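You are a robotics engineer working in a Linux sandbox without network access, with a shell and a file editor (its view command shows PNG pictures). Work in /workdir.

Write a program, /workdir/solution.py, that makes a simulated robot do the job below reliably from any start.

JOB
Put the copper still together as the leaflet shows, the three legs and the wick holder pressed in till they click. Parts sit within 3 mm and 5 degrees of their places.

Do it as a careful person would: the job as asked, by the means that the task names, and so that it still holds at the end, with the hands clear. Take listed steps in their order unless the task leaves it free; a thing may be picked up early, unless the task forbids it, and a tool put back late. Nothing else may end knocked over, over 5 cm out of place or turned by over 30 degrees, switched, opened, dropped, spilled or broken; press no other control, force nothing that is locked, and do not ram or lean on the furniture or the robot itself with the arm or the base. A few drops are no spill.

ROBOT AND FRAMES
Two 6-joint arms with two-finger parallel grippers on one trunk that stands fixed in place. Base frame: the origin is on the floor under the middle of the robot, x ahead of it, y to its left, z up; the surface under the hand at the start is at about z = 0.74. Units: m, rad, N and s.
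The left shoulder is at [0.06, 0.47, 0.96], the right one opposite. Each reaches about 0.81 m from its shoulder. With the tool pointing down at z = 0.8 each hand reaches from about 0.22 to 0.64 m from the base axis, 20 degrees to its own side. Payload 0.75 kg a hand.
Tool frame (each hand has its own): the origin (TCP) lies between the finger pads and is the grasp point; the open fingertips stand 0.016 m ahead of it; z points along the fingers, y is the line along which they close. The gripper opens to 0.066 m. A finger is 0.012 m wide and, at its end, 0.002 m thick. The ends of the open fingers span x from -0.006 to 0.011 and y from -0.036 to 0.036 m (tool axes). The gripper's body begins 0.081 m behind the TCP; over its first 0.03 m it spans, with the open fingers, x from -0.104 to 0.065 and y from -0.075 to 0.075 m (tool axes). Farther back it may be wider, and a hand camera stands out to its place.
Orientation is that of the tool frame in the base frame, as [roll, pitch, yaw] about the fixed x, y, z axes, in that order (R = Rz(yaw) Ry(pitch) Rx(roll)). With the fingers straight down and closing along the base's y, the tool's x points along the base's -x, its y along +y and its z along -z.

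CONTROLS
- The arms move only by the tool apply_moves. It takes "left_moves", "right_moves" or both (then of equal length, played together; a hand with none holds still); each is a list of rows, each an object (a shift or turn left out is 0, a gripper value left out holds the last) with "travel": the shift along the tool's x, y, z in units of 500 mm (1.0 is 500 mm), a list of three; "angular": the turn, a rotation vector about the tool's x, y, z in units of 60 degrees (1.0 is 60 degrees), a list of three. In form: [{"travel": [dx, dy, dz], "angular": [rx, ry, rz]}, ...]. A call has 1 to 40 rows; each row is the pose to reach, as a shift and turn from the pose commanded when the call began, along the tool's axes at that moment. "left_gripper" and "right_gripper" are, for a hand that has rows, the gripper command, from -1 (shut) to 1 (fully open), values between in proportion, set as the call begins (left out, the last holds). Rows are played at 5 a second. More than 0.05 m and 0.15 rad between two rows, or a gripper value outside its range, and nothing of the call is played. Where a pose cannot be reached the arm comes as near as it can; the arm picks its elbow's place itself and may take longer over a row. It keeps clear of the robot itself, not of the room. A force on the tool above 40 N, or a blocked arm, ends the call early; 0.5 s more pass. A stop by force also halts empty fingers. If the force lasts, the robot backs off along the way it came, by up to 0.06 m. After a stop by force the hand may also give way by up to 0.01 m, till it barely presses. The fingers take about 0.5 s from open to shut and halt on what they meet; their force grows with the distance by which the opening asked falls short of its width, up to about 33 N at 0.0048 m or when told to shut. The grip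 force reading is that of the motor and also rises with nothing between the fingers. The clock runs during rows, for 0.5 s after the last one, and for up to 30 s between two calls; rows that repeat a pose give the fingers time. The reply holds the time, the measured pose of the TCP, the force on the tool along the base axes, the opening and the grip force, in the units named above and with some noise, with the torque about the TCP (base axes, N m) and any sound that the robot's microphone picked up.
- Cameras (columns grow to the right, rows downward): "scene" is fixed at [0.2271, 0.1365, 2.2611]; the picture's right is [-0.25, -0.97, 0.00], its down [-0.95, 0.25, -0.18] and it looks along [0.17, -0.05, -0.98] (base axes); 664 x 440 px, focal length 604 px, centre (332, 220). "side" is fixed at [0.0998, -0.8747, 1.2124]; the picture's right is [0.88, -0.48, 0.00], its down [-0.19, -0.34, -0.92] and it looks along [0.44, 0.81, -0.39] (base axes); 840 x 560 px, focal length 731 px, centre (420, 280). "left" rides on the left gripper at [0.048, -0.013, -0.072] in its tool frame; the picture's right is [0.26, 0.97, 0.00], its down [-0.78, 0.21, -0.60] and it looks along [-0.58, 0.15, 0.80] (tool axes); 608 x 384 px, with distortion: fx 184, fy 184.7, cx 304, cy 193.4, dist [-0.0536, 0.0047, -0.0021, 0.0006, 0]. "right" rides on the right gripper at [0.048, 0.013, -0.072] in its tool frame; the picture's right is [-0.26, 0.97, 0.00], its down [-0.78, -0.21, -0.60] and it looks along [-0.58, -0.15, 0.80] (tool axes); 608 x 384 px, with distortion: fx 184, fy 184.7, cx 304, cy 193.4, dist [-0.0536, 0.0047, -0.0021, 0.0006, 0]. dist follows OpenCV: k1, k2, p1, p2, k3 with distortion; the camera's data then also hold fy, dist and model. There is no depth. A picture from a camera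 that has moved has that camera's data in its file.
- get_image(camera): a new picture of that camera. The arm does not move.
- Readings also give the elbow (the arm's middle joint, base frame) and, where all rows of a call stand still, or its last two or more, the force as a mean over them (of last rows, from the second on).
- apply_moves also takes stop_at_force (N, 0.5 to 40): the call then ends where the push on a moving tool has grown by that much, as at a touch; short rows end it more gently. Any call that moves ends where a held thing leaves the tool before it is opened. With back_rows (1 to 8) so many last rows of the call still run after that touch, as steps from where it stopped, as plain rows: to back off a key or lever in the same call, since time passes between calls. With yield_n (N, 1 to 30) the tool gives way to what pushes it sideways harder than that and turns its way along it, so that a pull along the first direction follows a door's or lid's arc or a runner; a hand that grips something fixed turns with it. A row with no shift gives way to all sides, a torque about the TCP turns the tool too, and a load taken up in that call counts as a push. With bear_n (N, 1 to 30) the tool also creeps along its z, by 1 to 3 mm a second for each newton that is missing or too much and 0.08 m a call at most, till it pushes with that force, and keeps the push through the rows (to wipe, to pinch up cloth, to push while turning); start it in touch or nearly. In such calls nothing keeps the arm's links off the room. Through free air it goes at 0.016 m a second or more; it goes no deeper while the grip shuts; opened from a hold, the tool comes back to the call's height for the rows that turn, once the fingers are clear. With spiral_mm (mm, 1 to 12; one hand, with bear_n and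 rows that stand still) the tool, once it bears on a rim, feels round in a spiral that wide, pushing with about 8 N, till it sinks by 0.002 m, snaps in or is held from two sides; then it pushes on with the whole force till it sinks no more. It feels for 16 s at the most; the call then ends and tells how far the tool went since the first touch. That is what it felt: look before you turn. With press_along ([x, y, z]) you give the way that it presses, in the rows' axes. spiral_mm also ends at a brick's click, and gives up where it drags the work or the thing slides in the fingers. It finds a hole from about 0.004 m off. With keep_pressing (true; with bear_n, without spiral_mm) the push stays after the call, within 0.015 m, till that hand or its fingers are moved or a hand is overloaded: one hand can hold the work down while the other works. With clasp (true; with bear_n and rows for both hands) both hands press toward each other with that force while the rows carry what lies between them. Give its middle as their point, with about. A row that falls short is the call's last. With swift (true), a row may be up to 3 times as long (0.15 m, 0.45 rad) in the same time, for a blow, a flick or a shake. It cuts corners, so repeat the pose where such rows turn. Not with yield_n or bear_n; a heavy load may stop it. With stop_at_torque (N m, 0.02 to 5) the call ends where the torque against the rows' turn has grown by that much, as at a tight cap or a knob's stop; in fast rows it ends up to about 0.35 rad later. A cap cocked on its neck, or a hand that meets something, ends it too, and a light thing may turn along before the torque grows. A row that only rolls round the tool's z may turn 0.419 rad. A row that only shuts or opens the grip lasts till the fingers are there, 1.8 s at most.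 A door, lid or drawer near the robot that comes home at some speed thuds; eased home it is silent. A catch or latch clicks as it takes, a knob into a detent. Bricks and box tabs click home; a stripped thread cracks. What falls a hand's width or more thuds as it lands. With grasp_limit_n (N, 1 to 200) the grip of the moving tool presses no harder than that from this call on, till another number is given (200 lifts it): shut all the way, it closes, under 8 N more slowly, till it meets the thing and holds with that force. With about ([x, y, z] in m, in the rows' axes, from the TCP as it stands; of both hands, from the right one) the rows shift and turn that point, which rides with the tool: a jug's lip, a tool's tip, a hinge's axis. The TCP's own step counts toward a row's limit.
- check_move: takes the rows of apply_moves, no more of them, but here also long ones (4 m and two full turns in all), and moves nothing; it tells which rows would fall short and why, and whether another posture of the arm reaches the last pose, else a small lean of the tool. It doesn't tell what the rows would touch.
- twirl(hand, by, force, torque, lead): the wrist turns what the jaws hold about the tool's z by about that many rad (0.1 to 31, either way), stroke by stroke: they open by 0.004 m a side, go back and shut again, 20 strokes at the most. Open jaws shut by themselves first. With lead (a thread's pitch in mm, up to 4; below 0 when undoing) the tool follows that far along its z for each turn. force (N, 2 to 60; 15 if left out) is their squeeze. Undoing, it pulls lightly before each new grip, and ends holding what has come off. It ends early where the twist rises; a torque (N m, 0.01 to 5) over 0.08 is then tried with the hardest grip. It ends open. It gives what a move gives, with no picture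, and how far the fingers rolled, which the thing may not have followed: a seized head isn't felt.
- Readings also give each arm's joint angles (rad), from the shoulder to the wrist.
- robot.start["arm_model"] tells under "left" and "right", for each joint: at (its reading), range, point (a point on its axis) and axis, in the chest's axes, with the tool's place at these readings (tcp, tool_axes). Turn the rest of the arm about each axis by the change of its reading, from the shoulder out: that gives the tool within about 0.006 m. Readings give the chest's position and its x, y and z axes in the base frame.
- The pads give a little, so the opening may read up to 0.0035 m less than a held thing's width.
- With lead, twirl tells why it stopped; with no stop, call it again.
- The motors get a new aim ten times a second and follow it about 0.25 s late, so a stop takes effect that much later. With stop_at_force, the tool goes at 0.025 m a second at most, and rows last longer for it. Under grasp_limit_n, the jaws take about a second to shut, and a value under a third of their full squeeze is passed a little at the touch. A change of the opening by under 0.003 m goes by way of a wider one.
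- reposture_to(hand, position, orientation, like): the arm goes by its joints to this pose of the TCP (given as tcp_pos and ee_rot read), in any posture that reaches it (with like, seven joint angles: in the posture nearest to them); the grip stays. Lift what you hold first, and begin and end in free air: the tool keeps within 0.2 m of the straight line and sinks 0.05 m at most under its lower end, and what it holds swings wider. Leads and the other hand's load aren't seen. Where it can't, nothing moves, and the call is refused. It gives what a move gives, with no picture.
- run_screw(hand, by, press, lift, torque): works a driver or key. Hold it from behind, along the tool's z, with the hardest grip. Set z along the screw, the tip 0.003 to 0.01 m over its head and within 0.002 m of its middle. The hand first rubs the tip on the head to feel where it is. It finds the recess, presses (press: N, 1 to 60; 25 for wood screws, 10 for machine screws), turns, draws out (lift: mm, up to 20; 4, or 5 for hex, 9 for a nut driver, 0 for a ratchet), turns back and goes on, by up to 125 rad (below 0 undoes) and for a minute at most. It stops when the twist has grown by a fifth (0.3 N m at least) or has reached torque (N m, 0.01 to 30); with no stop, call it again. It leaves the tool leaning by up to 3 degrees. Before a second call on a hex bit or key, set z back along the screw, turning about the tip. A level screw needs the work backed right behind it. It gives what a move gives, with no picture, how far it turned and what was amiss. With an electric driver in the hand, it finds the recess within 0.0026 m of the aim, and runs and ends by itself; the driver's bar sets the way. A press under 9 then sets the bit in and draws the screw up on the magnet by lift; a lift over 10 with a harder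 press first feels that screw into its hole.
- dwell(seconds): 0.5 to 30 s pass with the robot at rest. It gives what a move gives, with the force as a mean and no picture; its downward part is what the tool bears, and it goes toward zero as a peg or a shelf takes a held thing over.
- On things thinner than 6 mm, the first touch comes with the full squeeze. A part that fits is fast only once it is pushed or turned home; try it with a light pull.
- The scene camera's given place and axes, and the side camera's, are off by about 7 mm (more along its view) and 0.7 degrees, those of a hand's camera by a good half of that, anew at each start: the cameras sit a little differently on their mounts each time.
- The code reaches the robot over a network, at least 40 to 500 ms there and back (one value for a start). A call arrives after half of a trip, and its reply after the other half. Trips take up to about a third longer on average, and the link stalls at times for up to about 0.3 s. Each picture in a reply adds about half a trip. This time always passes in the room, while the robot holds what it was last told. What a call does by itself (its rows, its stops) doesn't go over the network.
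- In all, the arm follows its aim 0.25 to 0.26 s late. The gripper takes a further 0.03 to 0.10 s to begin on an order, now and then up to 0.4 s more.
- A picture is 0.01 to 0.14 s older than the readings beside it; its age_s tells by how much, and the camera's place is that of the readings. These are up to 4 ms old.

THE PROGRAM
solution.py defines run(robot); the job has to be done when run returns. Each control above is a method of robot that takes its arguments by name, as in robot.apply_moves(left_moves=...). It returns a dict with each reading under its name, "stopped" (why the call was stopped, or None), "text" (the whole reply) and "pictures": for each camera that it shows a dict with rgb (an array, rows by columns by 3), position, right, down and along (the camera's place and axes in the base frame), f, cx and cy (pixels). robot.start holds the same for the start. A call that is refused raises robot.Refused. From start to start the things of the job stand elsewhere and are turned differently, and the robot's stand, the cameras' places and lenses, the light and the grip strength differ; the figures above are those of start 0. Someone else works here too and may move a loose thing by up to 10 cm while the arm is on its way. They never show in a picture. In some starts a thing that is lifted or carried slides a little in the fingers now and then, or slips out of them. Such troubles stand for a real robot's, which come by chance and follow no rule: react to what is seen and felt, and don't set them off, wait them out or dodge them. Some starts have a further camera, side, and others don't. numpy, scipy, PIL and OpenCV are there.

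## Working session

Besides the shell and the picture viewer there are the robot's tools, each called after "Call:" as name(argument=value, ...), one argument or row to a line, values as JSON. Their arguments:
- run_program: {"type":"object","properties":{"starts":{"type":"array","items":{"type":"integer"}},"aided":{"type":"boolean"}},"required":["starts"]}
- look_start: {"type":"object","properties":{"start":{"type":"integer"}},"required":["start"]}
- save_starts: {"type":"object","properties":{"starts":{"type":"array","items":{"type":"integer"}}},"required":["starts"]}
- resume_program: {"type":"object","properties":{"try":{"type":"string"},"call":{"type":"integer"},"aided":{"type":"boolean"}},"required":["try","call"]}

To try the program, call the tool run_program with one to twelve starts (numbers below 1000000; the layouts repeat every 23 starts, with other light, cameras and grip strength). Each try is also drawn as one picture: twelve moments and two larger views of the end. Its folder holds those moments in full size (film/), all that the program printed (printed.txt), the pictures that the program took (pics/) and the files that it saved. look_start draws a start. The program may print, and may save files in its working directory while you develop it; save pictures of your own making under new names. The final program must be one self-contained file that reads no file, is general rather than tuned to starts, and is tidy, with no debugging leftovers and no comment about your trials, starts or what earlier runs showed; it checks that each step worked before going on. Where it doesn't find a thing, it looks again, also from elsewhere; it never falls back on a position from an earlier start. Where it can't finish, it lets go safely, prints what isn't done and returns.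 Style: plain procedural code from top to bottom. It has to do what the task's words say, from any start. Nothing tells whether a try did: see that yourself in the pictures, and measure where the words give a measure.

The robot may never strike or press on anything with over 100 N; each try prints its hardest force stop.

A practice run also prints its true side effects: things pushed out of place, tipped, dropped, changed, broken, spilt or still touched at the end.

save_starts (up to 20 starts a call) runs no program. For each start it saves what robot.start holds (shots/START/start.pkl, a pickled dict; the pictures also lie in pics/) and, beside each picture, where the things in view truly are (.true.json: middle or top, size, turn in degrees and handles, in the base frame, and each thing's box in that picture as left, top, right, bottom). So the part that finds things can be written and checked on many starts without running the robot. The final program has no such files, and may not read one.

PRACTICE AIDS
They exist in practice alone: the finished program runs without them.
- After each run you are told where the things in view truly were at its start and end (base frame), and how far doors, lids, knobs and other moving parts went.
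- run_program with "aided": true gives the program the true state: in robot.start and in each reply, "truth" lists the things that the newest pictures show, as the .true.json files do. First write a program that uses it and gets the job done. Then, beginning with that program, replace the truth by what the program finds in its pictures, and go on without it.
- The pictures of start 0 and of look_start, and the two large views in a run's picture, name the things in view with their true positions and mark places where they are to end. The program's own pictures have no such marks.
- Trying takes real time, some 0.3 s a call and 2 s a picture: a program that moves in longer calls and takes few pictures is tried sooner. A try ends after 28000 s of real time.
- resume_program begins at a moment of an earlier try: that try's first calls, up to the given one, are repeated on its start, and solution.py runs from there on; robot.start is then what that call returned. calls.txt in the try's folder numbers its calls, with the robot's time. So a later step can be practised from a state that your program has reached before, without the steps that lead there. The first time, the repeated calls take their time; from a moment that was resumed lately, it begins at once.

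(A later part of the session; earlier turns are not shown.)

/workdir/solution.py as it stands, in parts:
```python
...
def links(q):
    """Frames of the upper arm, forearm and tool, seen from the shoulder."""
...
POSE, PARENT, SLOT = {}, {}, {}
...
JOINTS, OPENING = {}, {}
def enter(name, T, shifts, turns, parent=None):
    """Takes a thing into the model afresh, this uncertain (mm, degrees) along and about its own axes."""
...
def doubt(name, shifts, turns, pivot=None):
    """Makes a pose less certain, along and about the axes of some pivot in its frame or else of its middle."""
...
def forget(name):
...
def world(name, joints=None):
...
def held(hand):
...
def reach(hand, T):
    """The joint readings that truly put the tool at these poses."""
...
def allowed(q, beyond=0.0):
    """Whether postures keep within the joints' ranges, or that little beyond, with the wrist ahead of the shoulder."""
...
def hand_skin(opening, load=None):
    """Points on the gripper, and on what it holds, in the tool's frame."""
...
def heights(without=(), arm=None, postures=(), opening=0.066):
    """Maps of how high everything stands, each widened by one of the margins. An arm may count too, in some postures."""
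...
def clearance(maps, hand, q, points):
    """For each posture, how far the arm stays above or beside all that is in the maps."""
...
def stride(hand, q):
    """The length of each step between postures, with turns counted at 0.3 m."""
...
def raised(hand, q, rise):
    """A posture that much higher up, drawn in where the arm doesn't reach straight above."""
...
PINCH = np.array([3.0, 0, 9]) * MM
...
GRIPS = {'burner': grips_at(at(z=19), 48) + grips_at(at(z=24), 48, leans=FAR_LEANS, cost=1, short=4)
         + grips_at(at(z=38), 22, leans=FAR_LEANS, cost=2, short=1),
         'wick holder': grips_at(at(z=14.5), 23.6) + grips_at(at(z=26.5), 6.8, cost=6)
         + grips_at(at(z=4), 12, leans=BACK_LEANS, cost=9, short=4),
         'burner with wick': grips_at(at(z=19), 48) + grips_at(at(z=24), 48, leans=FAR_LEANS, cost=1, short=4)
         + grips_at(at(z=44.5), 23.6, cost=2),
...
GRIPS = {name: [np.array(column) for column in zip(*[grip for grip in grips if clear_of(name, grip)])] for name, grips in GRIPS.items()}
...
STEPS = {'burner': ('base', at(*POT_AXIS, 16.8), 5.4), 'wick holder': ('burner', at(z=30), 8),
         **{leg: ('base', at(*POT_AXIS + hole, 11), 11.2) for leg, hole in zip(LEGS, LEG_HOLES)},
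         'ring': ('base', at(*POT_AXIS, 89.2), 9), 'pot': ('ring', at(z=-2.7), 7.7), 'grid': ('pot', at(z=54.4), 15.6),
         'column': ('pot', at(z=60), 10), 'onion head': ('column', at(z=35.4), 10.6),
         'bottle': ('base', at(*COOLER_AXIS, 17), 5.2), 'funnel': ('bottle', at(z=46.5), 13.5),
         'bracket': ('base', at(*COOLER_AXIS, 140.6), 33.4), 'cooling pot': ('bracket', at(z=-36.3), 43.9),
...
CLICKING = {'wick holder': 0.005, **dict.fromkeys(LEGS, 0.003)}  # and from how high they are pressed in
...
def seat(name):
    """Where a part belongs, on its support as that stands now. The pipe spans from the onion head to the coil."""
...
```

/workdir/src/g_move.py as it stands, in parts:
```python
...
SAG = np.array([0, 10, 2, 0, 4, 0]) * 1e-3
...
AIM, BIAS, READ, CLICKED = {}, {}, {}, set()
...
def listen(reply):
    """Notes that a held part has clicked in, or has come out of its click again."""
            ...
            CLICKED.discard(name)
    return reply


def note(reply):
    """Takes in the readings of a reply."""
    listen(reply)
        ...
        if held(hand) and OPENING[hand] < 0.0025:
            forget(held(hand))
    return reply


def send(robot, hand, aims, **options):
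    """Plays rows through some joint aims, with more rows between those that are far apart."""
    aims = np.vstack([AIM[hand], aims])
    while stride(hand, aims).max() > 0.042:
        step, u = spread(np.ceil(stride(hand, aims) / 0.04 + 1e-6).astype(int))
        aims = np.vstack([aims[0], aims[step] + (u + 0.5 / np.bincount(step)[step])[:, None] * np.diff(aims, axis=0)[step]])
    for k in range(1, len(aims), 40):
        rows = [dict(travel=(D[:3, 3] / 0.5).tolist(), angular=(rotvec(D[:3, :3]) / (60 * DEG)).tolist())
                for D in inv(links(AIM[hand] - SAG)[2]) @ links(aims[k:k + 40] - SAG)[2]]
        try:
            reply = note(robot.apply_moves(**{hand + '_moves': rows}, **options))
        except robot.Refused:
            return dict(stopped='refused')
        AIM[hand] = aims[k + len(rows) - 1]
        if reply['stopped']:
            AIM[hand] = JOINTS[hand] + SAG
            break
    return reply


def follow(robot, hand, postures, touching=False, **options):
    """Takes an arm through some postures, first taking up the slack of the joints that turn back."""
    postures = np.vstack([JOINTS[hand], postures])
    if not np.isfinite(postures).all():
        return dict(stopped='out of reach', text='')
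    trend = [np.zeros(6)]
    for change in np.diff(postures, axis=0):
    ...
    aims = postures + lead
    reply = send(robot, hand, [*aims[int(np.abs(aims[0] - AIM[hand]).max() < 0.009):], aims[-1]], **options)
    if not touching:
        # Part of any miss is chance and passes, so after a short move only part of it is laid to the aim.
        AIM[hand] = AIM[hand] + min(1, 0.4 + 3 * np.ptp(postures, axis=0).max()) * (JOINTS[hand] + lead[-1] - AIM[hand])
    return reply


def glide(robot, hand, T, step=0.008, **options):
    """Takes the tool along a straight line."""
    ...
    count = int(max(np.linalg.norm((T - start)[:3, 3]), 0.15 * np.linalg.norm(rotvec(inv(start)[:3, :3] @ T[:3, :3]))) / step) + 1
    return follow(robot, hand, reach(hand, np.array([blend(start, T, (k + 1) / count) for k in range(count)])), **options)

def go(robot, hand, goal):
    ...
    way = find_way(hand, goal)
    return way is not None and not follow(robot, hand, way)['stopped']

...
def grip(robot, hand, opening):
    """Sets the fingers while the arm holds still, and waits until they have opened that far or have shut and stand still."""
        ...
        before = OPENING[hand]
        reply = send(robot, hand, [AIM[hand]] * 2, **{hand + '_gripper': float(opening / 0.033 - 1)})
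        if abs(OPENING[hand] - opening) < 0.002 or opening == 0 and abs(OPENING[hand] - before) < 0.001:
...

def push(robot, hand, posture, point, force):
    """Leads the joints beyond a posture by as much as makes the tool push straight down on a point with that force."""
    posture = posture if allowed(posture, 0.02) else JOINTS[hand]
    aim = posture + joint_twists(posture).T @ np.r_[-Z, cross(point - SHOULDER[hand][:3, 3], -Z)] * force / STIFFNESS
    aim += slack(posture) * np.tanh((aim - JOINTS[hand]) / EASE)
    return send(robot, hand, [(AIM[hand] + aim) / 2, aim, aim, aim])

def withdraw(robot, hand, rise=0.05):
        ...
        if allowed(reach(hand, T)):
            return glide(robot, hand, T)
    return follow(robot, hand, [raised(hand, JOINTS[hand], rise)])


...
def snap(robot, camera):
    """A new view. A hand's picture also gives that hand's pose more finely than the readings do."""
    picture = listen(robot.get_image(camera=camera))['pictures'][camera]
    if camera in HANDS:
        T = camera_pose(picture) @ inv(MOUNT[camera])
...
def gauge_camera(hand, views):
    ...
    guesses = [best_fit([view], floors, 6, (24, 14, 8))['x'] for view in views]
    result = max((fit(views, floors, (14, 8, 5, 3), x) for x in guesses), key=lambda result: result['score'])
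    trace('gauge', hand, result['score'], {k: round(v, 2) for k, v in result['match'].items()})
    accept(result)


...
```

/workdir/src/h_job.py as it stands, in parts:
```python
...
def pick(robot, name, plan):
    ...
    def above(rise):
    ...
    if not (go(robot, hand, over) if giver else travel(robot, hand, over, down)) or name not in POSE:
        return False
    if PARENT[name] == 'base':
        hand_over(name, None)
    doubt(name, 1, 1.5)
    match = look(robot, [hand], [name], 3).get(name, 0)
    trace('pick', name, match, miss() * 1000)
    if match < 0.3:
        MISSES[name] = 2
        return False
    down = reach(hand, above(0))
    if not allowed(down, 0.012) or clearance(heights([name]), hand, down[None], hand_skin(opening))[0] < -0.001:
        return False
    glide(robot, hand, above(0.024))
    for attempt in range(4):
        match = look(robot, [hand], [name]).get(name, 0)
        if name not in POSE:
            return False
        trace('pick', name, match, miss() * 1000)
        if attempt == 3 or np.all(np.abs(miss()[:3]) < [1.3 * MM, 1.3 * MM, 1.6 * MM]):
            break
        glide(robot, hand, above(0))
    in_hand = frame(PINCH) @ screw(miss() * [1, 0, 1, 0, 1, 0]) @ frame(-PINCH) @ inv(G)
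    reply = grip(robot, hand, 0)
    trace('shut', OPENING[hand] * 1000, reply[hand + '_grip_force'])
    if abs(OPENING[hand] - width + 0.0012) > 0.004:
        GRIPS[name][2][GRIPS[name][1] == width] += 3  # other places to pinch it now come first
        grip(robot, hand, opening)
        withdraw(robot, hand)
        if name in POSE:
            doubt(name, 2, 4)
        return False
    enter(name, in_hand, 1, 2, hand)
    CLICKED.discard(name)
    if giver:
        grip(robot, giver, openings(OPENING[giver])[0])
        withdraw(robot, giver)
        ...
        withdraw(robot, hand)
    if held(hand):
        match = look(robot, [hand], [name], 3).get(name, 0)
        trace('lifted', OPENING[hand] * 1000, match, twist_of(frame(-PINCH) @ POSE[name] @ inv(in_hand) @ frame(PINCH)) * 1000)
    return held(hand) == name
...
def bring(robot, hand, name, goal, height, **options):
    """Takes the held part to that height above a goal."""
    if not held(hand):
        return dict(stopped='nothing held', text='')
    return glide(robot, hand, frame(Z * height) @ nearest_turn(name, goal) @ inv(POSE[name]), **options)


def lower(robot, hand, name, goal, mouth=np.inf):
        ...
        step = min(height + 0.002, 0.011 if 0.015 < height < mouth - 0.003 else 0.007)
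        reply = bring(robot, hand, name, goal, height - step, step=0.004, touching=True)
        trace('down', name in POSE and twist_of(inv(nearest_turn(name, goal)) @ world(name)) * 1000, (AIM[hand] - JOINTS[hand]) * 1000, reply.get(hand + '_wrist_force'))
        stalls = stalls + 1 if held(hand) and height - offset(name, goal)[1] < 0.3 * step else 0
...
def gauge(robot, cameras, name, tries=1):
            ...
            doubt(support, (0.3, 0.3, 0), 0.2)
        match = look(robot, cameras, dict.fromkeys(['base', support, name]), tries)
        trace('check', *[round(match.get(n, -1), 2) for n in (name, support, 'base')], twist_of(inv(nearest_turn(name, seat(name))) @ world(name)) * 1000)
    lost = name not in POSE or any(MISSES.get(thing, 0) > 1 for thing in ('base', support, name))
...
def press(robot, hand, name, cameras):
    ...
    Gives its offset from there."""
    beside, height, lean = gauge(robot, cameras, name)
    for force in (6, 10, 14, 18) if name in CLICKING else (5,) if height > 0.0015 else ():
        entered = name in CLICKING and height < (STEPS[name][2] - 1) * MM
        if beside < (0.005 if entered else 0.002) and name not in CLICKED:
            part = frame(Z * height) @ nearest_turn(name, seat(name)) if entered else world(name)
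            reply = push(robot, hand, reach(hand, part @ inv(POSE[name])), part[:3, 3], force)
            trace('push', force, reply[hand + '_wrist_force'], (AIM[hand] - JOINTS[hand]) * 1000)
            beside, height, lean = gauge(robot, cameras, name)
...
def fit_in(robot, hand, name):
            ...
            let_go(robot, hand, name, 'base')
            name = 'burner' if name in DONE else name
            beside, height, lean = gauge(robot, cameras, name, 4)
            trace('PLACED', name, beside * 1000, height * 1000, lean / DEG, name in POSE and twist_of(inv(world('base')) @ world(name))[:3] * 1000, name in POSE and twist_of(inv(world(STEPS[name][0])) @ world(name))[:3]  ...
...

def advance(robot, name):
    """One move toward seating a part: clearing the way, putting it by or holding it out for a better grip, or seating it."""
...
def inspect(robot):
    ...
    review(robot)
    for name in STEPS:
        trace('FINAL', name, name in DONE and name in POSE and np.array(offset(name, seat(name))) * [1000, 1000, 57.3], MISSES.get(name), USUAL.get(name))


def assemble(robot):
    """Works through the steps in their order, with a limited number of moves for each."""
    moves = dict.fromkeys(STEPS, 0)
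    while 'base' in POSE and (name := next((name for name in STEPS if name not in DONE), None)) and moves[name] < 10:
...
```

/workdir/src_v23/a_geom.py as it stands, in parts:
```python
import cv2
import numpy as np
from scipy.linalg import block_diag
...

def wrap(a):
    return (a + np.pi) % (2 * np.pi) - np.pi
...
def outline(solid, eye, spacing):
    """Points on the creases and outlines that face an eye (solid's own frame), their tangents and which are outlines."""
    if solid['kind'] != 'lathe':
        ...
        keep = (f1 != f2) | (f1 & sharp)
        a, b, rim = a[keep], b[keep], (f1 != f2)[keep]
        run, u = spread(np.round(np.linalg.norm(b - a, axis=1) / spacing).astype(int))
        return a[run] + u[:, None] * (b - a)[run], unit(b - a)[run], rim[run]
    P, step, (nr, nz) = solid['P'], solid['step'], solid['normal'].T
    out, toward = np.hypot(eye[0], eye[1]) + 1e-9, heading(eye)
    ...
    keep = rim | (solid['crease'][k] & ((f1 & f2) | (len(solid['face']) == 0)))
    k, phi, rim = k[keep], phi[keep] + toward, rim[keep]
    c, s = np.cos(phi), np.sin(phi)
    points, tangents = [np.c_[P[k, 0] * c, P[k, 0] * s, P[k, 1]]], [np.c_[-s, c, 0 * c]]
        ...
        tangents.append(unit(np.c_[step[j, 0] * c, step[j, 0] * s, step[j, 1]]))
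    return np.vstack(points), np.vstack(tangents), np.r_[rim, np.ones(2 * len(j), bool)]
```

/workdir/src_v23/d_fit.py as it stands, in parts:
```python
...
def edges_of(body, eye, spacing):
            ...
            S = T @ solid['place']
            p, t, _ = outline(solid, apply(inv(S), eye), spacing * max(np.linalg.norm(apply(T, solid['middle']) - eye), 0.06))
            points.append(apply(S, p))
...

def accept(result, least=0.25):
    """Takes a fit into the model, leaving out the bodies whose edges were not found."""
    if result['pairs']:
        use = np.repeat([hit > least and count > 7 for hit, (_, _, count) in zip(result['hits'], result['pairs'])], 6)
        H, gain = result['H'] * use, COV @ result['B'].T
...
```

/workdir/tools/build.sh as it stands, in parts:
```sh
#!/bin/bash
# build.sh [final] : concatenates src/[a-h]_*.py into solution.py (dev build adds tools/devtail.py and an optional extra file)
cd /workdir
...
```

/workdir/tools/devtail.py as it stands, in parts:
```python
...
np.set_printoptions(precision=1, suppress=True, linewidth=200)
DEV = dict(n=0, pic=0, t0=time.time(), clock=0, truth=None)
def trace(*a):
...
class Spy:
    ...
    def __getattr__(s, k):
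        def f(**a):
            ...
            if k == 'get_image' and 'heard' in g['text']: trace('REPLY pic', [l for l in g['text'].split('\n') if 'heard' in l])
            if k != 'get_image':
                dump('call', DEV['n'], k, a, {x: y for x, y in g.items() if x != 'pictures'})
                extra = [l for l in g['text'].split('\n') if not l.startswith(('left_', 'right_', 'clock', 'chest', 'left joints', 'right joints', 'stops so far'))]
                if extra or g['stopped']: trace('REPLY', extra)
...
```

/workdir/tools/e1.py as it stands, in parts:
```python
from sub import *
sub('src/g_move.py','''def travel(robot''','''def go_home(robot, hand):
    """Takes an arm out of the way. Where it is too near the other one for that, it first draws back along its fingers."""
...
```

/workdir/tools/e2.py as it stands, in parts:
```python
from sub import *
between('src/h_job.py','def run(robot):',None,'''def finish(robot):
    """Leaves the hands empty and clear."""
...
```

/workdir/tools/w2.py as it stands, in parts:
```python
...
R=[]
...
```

View /workdir/v/a.png

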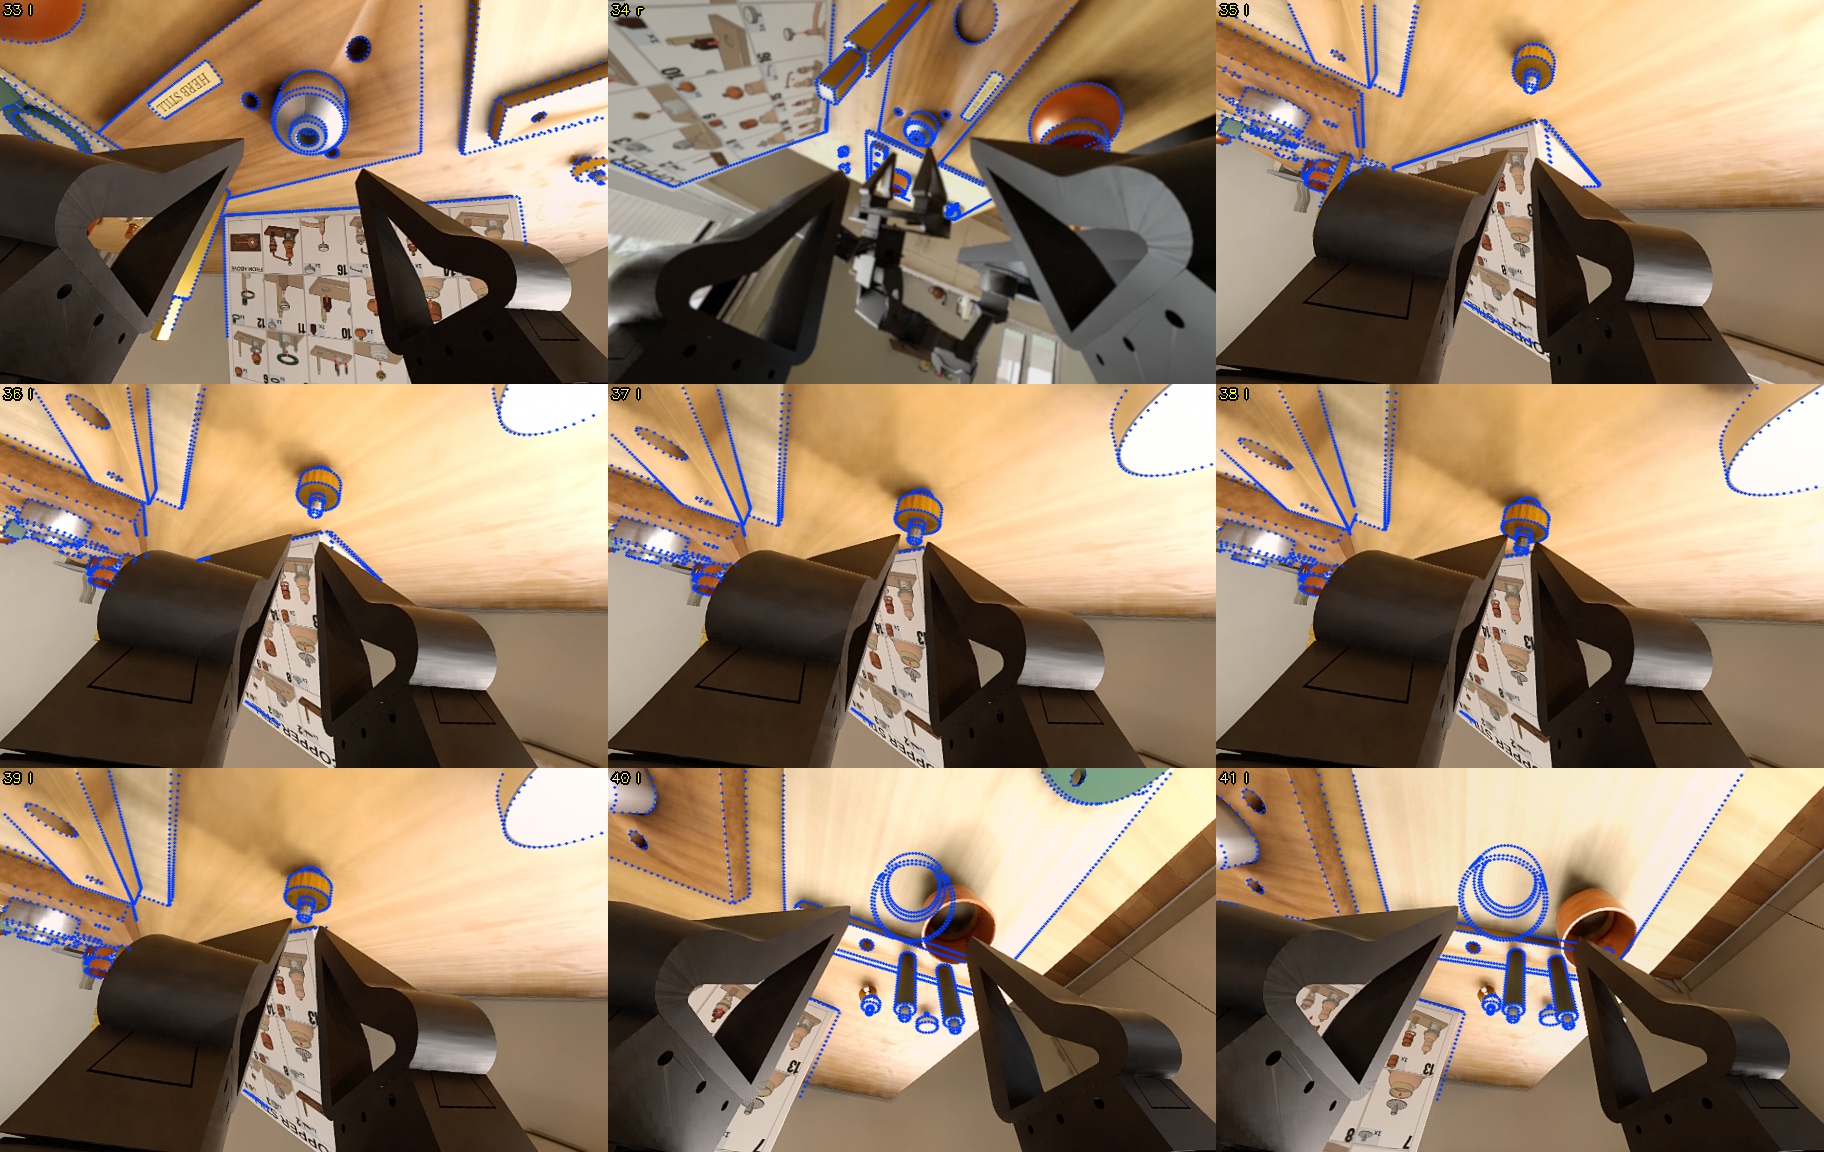

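```bash
cd /workdir/tools; export OPENBLAS_NUM_THREADS=1; python3 w2.py 027_start128 81 93; cat > w10.py <<'E'
import glob,re,numpy as np,collections
np.set_printoptions(precision=1,suppress=True)
C=collections.Counter()
for d in sorted(glob.glob('/workdir/runs/02[0-9]_*')+glob.glob('/workdir/runs/019_*')):
    seq=[]
    try: L=open(d+'/trace.txt').read().split('\n')
    except: continue
    for i,l in enumerate(L):
        m=re.match(r'\[(\d+) p(\d+) (\d+)s\] (\w+) ?(.*)',l)
        if not m: continue
        if m[4] in('STEP','plan'): seq=[]
        if m[4]=='pick': seq.append(np.array(re.search(r'\[(.*)\]',m[5])[1].split(),float)[:3]);name=m[5].split(' 0.')[0]
        if m[4]=='shut' and seq:
            r=np.max(np.abs(seq[-1])/[1.3,1.3,1.6]);C[len(seq)]+=1;C['bad']+=r>1
            if r>1.5: print(d[-12:],m[1],name,*seq[2:],m[5],'|',L[i+1].split('] ',1)[1][:50])
print(C)
E
python3 w10.py
```

```text
81 238.5 left 24 None [719.7 295.2 824.9] [3072.  712. 2047.] [-11.6, 2.2, 3.1] 0.0142 []
83 240.9 left 6 None [715.5 292.8 799.6] [3074.  693. 2038.] [-0.5, 0.5, 2.8] 0.0142 []
85 243.0 left 6 None [717.8 292.7 782. ] [3058.  698. 2025.] [-16.6, 1.9, 5.8] 0.0142 []
87 244.5 left 3 None [717.1 293.2 777.2] [3063.  702. 2032.] [-0.6, 0.3, 4.4] 0.0142 []
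89 245.8 left 2 None [719.5 293.3 785. ] [3052.  702. 2021.] [-24.9, 1.5, 6.3] 0.0142 []
91 247.2 left 2 -1.0 [718.9 294.4 783.2] [3055.  697. 2026.] [-11.8, 1.2, 4.5] 0.0 []
92 248.4 left 2 -0.5515151515151515 [718.3 294.4 781.1] [3058.  696. 2031.] [-15.5, 1.6, 4.4] 0.0147 []
93 250.8 left 9 None [714.  296.  816.6] [3088.  675. 2056.] [4.7, -0.3, -4.3] 0.0147 []
/019_start59 111 burner [-4.3 -0.8 -4.1] [-2.1 -0.8 -4.2] [-1.5 -0.4 -2.9] 46.8 33.2 | lifted 46.8 0.51 [ 0.2  0.  -0.1 -1.8 -1.4  0.6]
/019_start60 227 third leg [ 1.5 -0.1 -0.1] [-1.6  3.2 -1.9] [-1.7  2.7 -1.5] 14.5 33.2 | lifted 14.5 0.66 [ 0.4  0.4  0.9  3.4 29.2 -2.9]
/019_start62 303 third leg [-1.5  0.1  0.4] [-2.3  0.  -0.7] [-2.  -0.3 -0.8] 14.7 32.9 | lifted 14.7 0.73 [-0.3  0.2  0.5  7.7 16.  -3.6]
/021_start85 176 second leg [1.5 0.4 2.2] [1.2 0.2 1.8] [-0.7 -1.3 -3. ] 15.0 21.1 | lifted 15.0 0.64 [-0.3  0.2  0.2 25.5  2.2 -8.3]
/021_start86 90 wick holder [-0.8  1.5  0.3] [-1.3  2.3 -2.9] [ 0.5 -1.3  3.4] 5.8 24.8 | lifted 5.8 0.57 [ -0.1   0.2  -0.  -26.3 -12.9   0
/022_start96 81 wick holder [2.5 1.  0.6] [1.4 0.5 0. ] [-2.9  0.8 -2.4] 22.5 22.3 | lifted 22.5 0.59 [ 0.1  0.  -0.2 -5.8 -2.   1.9]
/022_start99 114 wick holder [3.1 2.1 3.4] [3.7 3.6 2.3] [-3.7  4.2  0. ] 10.9 33.0 | wider wick holder 0.4 0.53 2.13
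023_start102 120 wick holder [ 2.7 -1.   3.3] [-2.5  0.8 -1.7] [-2.7  1.  -2.4] 22.6 30.4 | lifted 22.6 0.48 [-0.2  0.2 -0.3 12.2  5.5 -5.6]
023_start104 185 wick holder [ 0.1 -1.4 -0.3] [-0.7 -2.   0. ] [ 3.  -1.4 -1.9] 0.2 26.2 | STEP wick holder
023_start106 341 first leg [-2.3 -0.8  0.7] [-2.4 -2.4  2.1] [-2.5 -2.4  2. ] 14.4 32.9 | lifted 14.4 0.76 [ 0.4  0.2  0.7 -0.9  4.1  1.5]
023_start108 817 thermometer [-2.5  0.8 -1.7] [ 1.9 -0.5  0.6] [-2.2  0.5 -0.9] 28.6 32.8 | lifted 28.6 0.56 [ -0.3   0.1  -0.   24.7 -14.7 -2
024_start109 559 coil [-2.1  0.  -0.6] [-3.1 -1.4 -0.4] [-2.  -0.3 -0.1] 18.2 33.4 | lifted 18.2 0.49 [  0.8   0.4  -0.6   7.1 -11.3 -1
024_start111 453 bottle [ 3.7 -0.9  4.4] [-2.2  0.2 -0.8] [-2.2  0.1 -0.2] 18.0 33.0 | lifted 18.0 0.53 [  0.3  -0.3  -0.6 -14.8  -3.7   
024_start113 587 cooling pot [-1.4  0.6  0.4] [-2.7 -0.3 -0.6] [-2.9 -1.  -0.5] 57.4 31.2 | lifted 57.4 0.73 [ 0.2 -0.   0.4  4.5  1.8 -2.1]
025_start120 606 coil [-2.5  0.6  0.5] [2.8 0.8 0.8] [ 3.5 -0.   1.7] 18.3 33.0 | lifted 18.3 0.54 [ 0.2 -0.  -0.3  5.2 -2.8 -4.4]
025_start133 295 grid [-1.4 -0.5 -2.6] [-0.8 -0.3 -3.1] [-1.7 -0.2 -2.6] 12.7 31.8 | lifted 12.7 0.67 [ 0.4 -0.1  0.2 -4.6 -8.   0.8]
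025_start145 83 wick holder [-0.3  0.4  2.6] [-0.7 -0.1  2.4] [-2.   0.2  1.7] 10.6 25.3 | lifted 10.5 0.55 [-0.8  0.  -0.2 -1.   0.7 -0.6]
025_start145 380 grid [-1.1  0.  -1.6] [1.6 0.6 0.1] [ 2.6 -0.6  0.4] 12.4 25.2 | lifted 12.4 0.75 [-0.1  0.2  0.2  2.4 -4.4 -1.5]
027_start118 89 wick holder [-2.4 -0.1  0.1] [-2.6 -0.3  2.3] [-2.6 -0.1  2.3] 22.3 30.5 | lifted 22.3 0.52 [-0.2  0.2  0.3 -8.3  0.2 -1.5]
027_start128 91 wick holder [ 6.  -0.1  4. ] [2.5 0.2 0.9] [ 8.2 -1.9  6.1] 0.0 25.7 | STEP wick holder
Counter({3: 694, 4: 255, 5: 143, 'bad': np.int64(39)})
```

```bash
cd /workdir; rm -rf src_v24; cp -r src src_v24; cd tools; cat > e4.py <<'E'
from sub import *
J,G='src/h_job.py','src/g_move.py'
between(J,'''    doubt(name, 1, 1.5)
''','''    enter(name, in_hand, 1, 2, hand)''','''    doubt(name, 1, 1.5)
    if look(robot, [hand], [name], 3).get(name, 0) < 0.3:
        trace('pick', name, DEV['match'].get(name, 0), 'gone')
        MISSES[name] = 2
        return False
    trace('pick', name, DEV['match'].get(name, 0), miss() * 1000)
    down = reach(hand, above(0))
    if not allowed(down, 0.012) or clearance(heights([name]), hand, down[None], hand_skin(opening))[0] < -0.001:
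        return False
    glide(robot, hand, above(0.024))
    for leeway in (1, 1, 1, 1.4, 1.8, 2.2, 2.6, 3):
        look(robot, [hand], [name])
        if name not in POSE:
            return False
        trace('pick', name, DEV['match'].get(name, 0), miss() * 1000)
        in_hand = frame(PINCH) @ screw(miss() * [1, 0, 1, 0, 1, 0]) @ frame(-PINCH) @ inv(G)
        if np.all(np.abs(miss()[:3]) < leeway * np.array([1.3, 1.3, 1.6]) * MM):
            grip(robot, hand, 0)
            break
        glide(robot, hand, above(0))
    trace('shut', OPENING[hand] * 1000, DEV['reply'][hand + '_grip_force'])
    if abs(OPENING[hand] - width + 0.0012) > 0.004:
        GRIPS[name][2][GRIPS[name][1] == width] += 3  # other places to pinch it now come first
        grip(robot, hand, opening)
        withdraw(robot, hand)
        if name in POSE:
            doubt(name, 2, 4)
        return False
''')
sub(J,'''        match = look(robot, [hand], [name], 3).get(name, 0)
        trace('lifted', OPENING[hand] * 1000, match,''','''        look(robot, [hand], [name], 3)
        trace('lifted', OPENING[hand] * 1000, DEV['match'].get(name, 0),''')
sub(J,'''    if not held(hand):
        return dict(stopped='nothing held', text='')
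    return glide(robot, hand, frame(Z * height) @ nearest_turn(name, goal) @ inv(POSE[name]), **options)
''','''    if held(hand):
        glide(robot, hand, frame(Z * height) @ nearest_turn(name, goal) @ inv(POSE[name]), **options)
''')
sub(J,"reply = bring(robot, hand, name, goal, height - step","bring(robot, hand, name, goal, height - step")
sub(J,"reply.get(hand + '_wrist_force'))","DEV['reply'].get(hand + '_wrist_force'))")
sub(J,"match = look(robot, cameras, dict.fromkeys(['base', support, name]), tries)","look(robot, cameras, dict.fromkeys(['base', support, name]), tries)")
sub(J,"round(match.get(n, -1), 2)","round(DEV['match'].get(n, -1), 2)")
sub(J,"reply = push(robot, hand, reach(hand, part @ inv(POSE[name])), part[:3, 3], force)","push(robot, hand, reach(hand, part @ inv(POSE[name])), part[:3, 3], force)")
sub(J,"trace('push', force, reply[hand","trace('push', force, DEV['reply'][hand")
between(J,"            name = 'burner' if name in DONE else name\n","            return\n","""            gauge(robot, cameras, 'burner' if name == 'wick holder' and name in DONE else name, 4)
            trace('PLACED', *placed('burner' if name in DONE else name))
""")
between(J,"    for name in STEPS:\n        trace('FINAL'","\n\ndef assemble","    trace('FINAL', *finals())\n")
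sub(J,'''    beside, height, lean = gauge(robot, cameras, name)
    for force in (6, 10, 14, 18) if name in CLICKING else (5,) if height > 0.0015 else ():
''','''    beside, height, lean = gauge(robot, cameras, name)
    for force in [6, 10, 14, 18] if name in CLICKING else [5] * int(height > 0.0015):
''')

between(G,'def send(','def follow(','''def send(robot, hand, aims, **options):
    """Plays rows through some joint aims, with more rows between those that are far apart. Tells whether all were played."""
    aims = np.vstack([AIM[hand], aims])
    while stride(hand, aims).max() > 0.042:
        step, u = spread(np.ceil(stride(hand, aims) / 0.04 + 1e-6).astype(int))
        aims = np.vstack([aims[0], aims[step] + (u + 0.5 / np.bincount(step)[step])[:, None] * np.diff(aims, axis=0)[step]])
    for k in range(1, len(aims), 40):
        rows = [dict(travel=(D[:3, 3] / 0.5).tolist(), angular=(rotvec(D[:3, :3]) / (60 * DEG)).tolist())
                for D in inv(links(AIM[hand] - SAG)[2]) @ links(aims[k:k + 40] - SAG)[2]]
        try:
            reply = robot.apply_moves(**{hand + '_moves': rows}, **options)
        except robot.Refused:
            return False
        note(reply)
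        AIM[hand] = JOINTS[hand] + SAG if reply['stopped'] else aims[k + len(rows) - 1]
        if reply['stopped']:
            return False
    return True


''')
sub(G,'def follow(robot, hand, postures, touching=False, **options):\n    """Takes an arm through some postures, first taking up the slack of the joints that turn back."""',
 'def follow(robot, hand, postures, touching=False, **options):\n    """Takes an arm through some postures, first taking up the slack of the joints that turn back. Tells whether it did."""')
sub(G,"        return dict(stopped='out of reach', text='')\n","        return False\n")
sub(G,"    reply = send(robot, hand, [*aims[int(","    played = send(robot, hand, [*aims[int(")
sub(G,"(JOINTS[hand] + lead[-1] - AIM[hand])\n    return reply","(JOINTS[hand] + lead[-1] - AIM[hand])\n    return played")
sub(G,"    return follow(robot, hand, reach(hand, np.array([blend(","    follow(robot, hand, reach(hand, np.array([blend(")
sub(G,"    return way is not None and not follow(robot, hand, way)['stopped']","    return way is not None and follow(robot, hand, way)")
sub(G,"        reply = send(robot, hand, [AIM[hand]] * 2,","        send(robot, hand, [AIM[hand]] * 2,")
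sub(G,"            break\n    return reply\n\n\ndef push","            break\n\n\ndef push")
sub(G,"    return send(robot, hand, [(AIM[hand] + aim) / 2","    send(robot, hand, [(AIM[hand] + aim) / 2")
sub(G,"""            return glide(robot, hand, T)
    return follow(robot, hand, [raised(hand, JOINTS[hand], rise)])""","""            glide(robot, hand, T)
            return
    follow(robot, hand, [raised(hand, JOINTS[hand], rise)])""")
sub(G,"            CLICKED.discard(name)\n    return reply\n","            CLICKED.discard(name)\n")
sub(G,"            forget(held(hand))\n    return reply\n","            forget(held(hand))\n")
sub(G,"    picture = listen(robot.get_image(camera=camera))['pictures'][camera]\n","    reply = robot.get_image(camera=camera)\n    listen(reply)\n    picture = reply['pictures'][camera]\n")
sub(G,"""    result = max((fit(views, floors, (14, 8, 5, 3), x) for x in guesses), key=lambda result: result['score'])
    trace('gauge', hand, result['score'], {k: round(v, 2) for k, v in result['match'].items()})
    accept(result)
""","""    accept(max((fit(views, floors, (14, 8, 5, 3), x) for x in guesses), key=lambda result: result['score']))
""")
A='src/a_geom.py'
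between(A,'def wrap(a)','def at(','')
sub(A,'''(solid's own frame), their tangents and which are outlines."""''','''(solid's own frame), and their tangents."""''')
sub(A,"        a, b, rim = a[keep], b[keep], (f1 != f2)[keep]\n","        a, b = a[keep], b[keep]\n")
sub(A,"unit(b - a)[run], rim[run]\n","unit(b - a)[run]\n")
sub(A,"    k, phi, rim = k[keep], phi[keep] + toward, rim[keep]\n","    k, phi = k[keep], phi[keep] + toward\n")
sub(A,"np.vstack(tangents), np.r_[rim, np.ones(2 * len(j), bool)]\n","np.vstack(tangents)\n")
sub('src/d_fit.py',"p, t, _ = outline(","p, t = outline(")
sub('src/d_fit.py',"def accept(result, least=0.25):","def accept(result):")
sub('src/d_fit.py',"hit > least and","hit > 0.25 and")
sub(A,'import cv2\n','''"""Puts the copper still together in the leaflet's order.

The kit is modelled as simple solids. One Kalman filter holds the poses of all things, arms and cameras, and is
corrected by laying the model's edges on those in the pictures. Each part is pinched, carried over its seat and
lowered while the free hand's camera watches from the side. It counts as done once it is seen to sit there and,
for the legs and the wick holder, has clicked. A part that has slipped or has been moved is looked for again.
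"""
import cv2
''')
D='tools/devtail.py'
sub(D,"DEV = dict(n=0,","DEV = dict(match={}, reply={}, n=0,")
sub(D,"            if k != 'get_image':\n","            if k != 'get_image':\n                DEV['reply'] = g\n")
sub(D,"def advance(robot, name):","""_look = look
def look(*a, **k):
    DEV['match'] = _look(*a, **k); return DEV['match']
def placed(name):
    if name not in POSE: return name, 'lost'
    b, h, l = offset(name, seat(name))
    return name, b * 1000, h * 1000, l / DEG, twist_of(inv(world('base')) @ world(name))[:3] * 1000, twist_of(inv(world(STEPS[name][0])) @ world(name))[:3] * 1000
def finals():
    return [f"\\n   {n} {np.array(offset(n, seat(n))) * [1000, 1000, 57.3]} {MISSES.get(n)}" for n in STEPS if n in DONE and n in POSE]
def advance(robot, name):""")
E
python3 e4.py && cat > lint.py <<'E'
import ast,sys,builtins,collections
src=open('/workdir/solution.py').read();T=ast.parse(src)
loads=collections.Counter(n.id for n in ast.walk(T) if isinstance(n,ast.Name) and isinstance(n.ctx,ast.Load))
top=set()
for n in T.body:
    if isinstance(n,ast.FunctionDef): top.add(n.name)
    elif isinstance(n,(ast.Import,ast.ImportFrom)): top|={(a.asname or a.name) for a in n.names}
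    else: top|={x.id for x in ast.walk(n) if isinstance(x,ast.Name) and isinstance(x.ctx,ast.Store)}
print('unused top',[n for n in top if not loads[n]])
used_value=collections.Counter();stmt={id(n.value) for n in ast.walk(T) if isinstance(n,ast.Expr)}
for n in ast.walk(T):
    if isinstance(n,ast.Call) and isinstance(n.func,ast.Name) and id(n) not in stmt: used_value[n.func.id]+=1
for f in T.body:
    if isinstance(f,ast.FunctionDef):
        st={x.id for x in ast.walk(f) if isinstance(x,ast.Name) and isinstance(x.ctx,ast.Store)}|{a.arg for x in ast.walk(f) if isinstance(x,ast.arguments) for a in x.args+x.kwonlyargs+[y for y in (x.vararg,x.kwarg) if y]}|{x.name for x in ast.walk(f) if isinstance(x,(ast.FunctionDef,ast.ExceptHandler)) and x is not f and x.name}
        ld={x.id for x in ast.walk(f) if isinstance(x,ast.Name) and isinstance(x.ctx,ast.Load)}
        if st-ld-{'_'}: print(f.name,'unused',st-ld-{'_'})
        if ld-st-top-set(dir(builtins)): print(f.name,'UNDEFINED',ld-st-top-set(dir(builtins)))
        if any(isinstance(x,ast.Return) and x.value is not None for x in ast.walk(f)) and not used_value[f.name] and loads[f.name]: print(f.name,'value never used?')
        if not ast.get_docstring(f) and f.end_lineno-f.lineno>5: print(f.name,'no doc')
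L=src.split('\n');print(len(L),'lines; >130:',[i+1 for i,l in enumerate(L) if len(l)>130])
E
cd ..; tools/build.sh final; python3 tools/lint.py
```

```text
2194 solution.py
unused top []
world no doc
project no doc
run no doc
2195 lines; >130: [142, 163, 385, 398, 399, 402, 461, 551, 584, 777, 780, 804, 816, 998, 999, 1059, 1159, 1224, 1233, 1270, 1317, 1385, 1765, 1819, 1941, 2093]
```

```bash
cd /workdir; ls; ls runs | tail -20; wc -l src/*.py solution.py; cat tools/build.sh
```

```text
__pycache__
cams.pkl
cams_006_start2.pkl
cams_006_start24.pkl
cams_008_start27.pkl
cams_009_start34.pkl
cams_009_start6.pkl
cams_009_start8.pkl
par.json
par0.json
pics
poses.pkl
resume.pkl
runs
shots
solution.py
src
src_v15
src_v18
src_v19
src_v20
src_v21
src_v22
src_v23
src_v24
start0
tools
v
024_start114
024_start122
024_start127
025_start116
025_start117
025_start119
025_start120
025_start121
025_start133
025_start145
025_start150
026_start116
027_start115
027_start118
027_start123
027_start124
027_start125
027_start126
027_start128
027_start129
   297 src/a_geom.py
   105 src/b_shapes.py
   159 src/c_model.py
   196 src/d_fit.py
   268 src/e_find.py
   461 src/f_plan.py
   391 src/g_move.py
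   337 src/h_job.py
  2194 solution.py
  4408 total
#!/bin/bash
# build.sh [final] : concatenates src/[a-h]_*.py into solution.py (dev build adds tools/devtail.py and an optional extra file)
cd /workdir
if [ "$1" = final ]; then cat src/[a-h]_*.py | grep -v '^ *trace(' > solution.py
else (echo "import os; os.environ['OPENBLAS_NUM_THREADS']='1'"; cat src/[a-h]_*.py $1 tools/devtail.py) > solution.py; fi
python3 -m py_compile solution.py && wc -l solution.py
```

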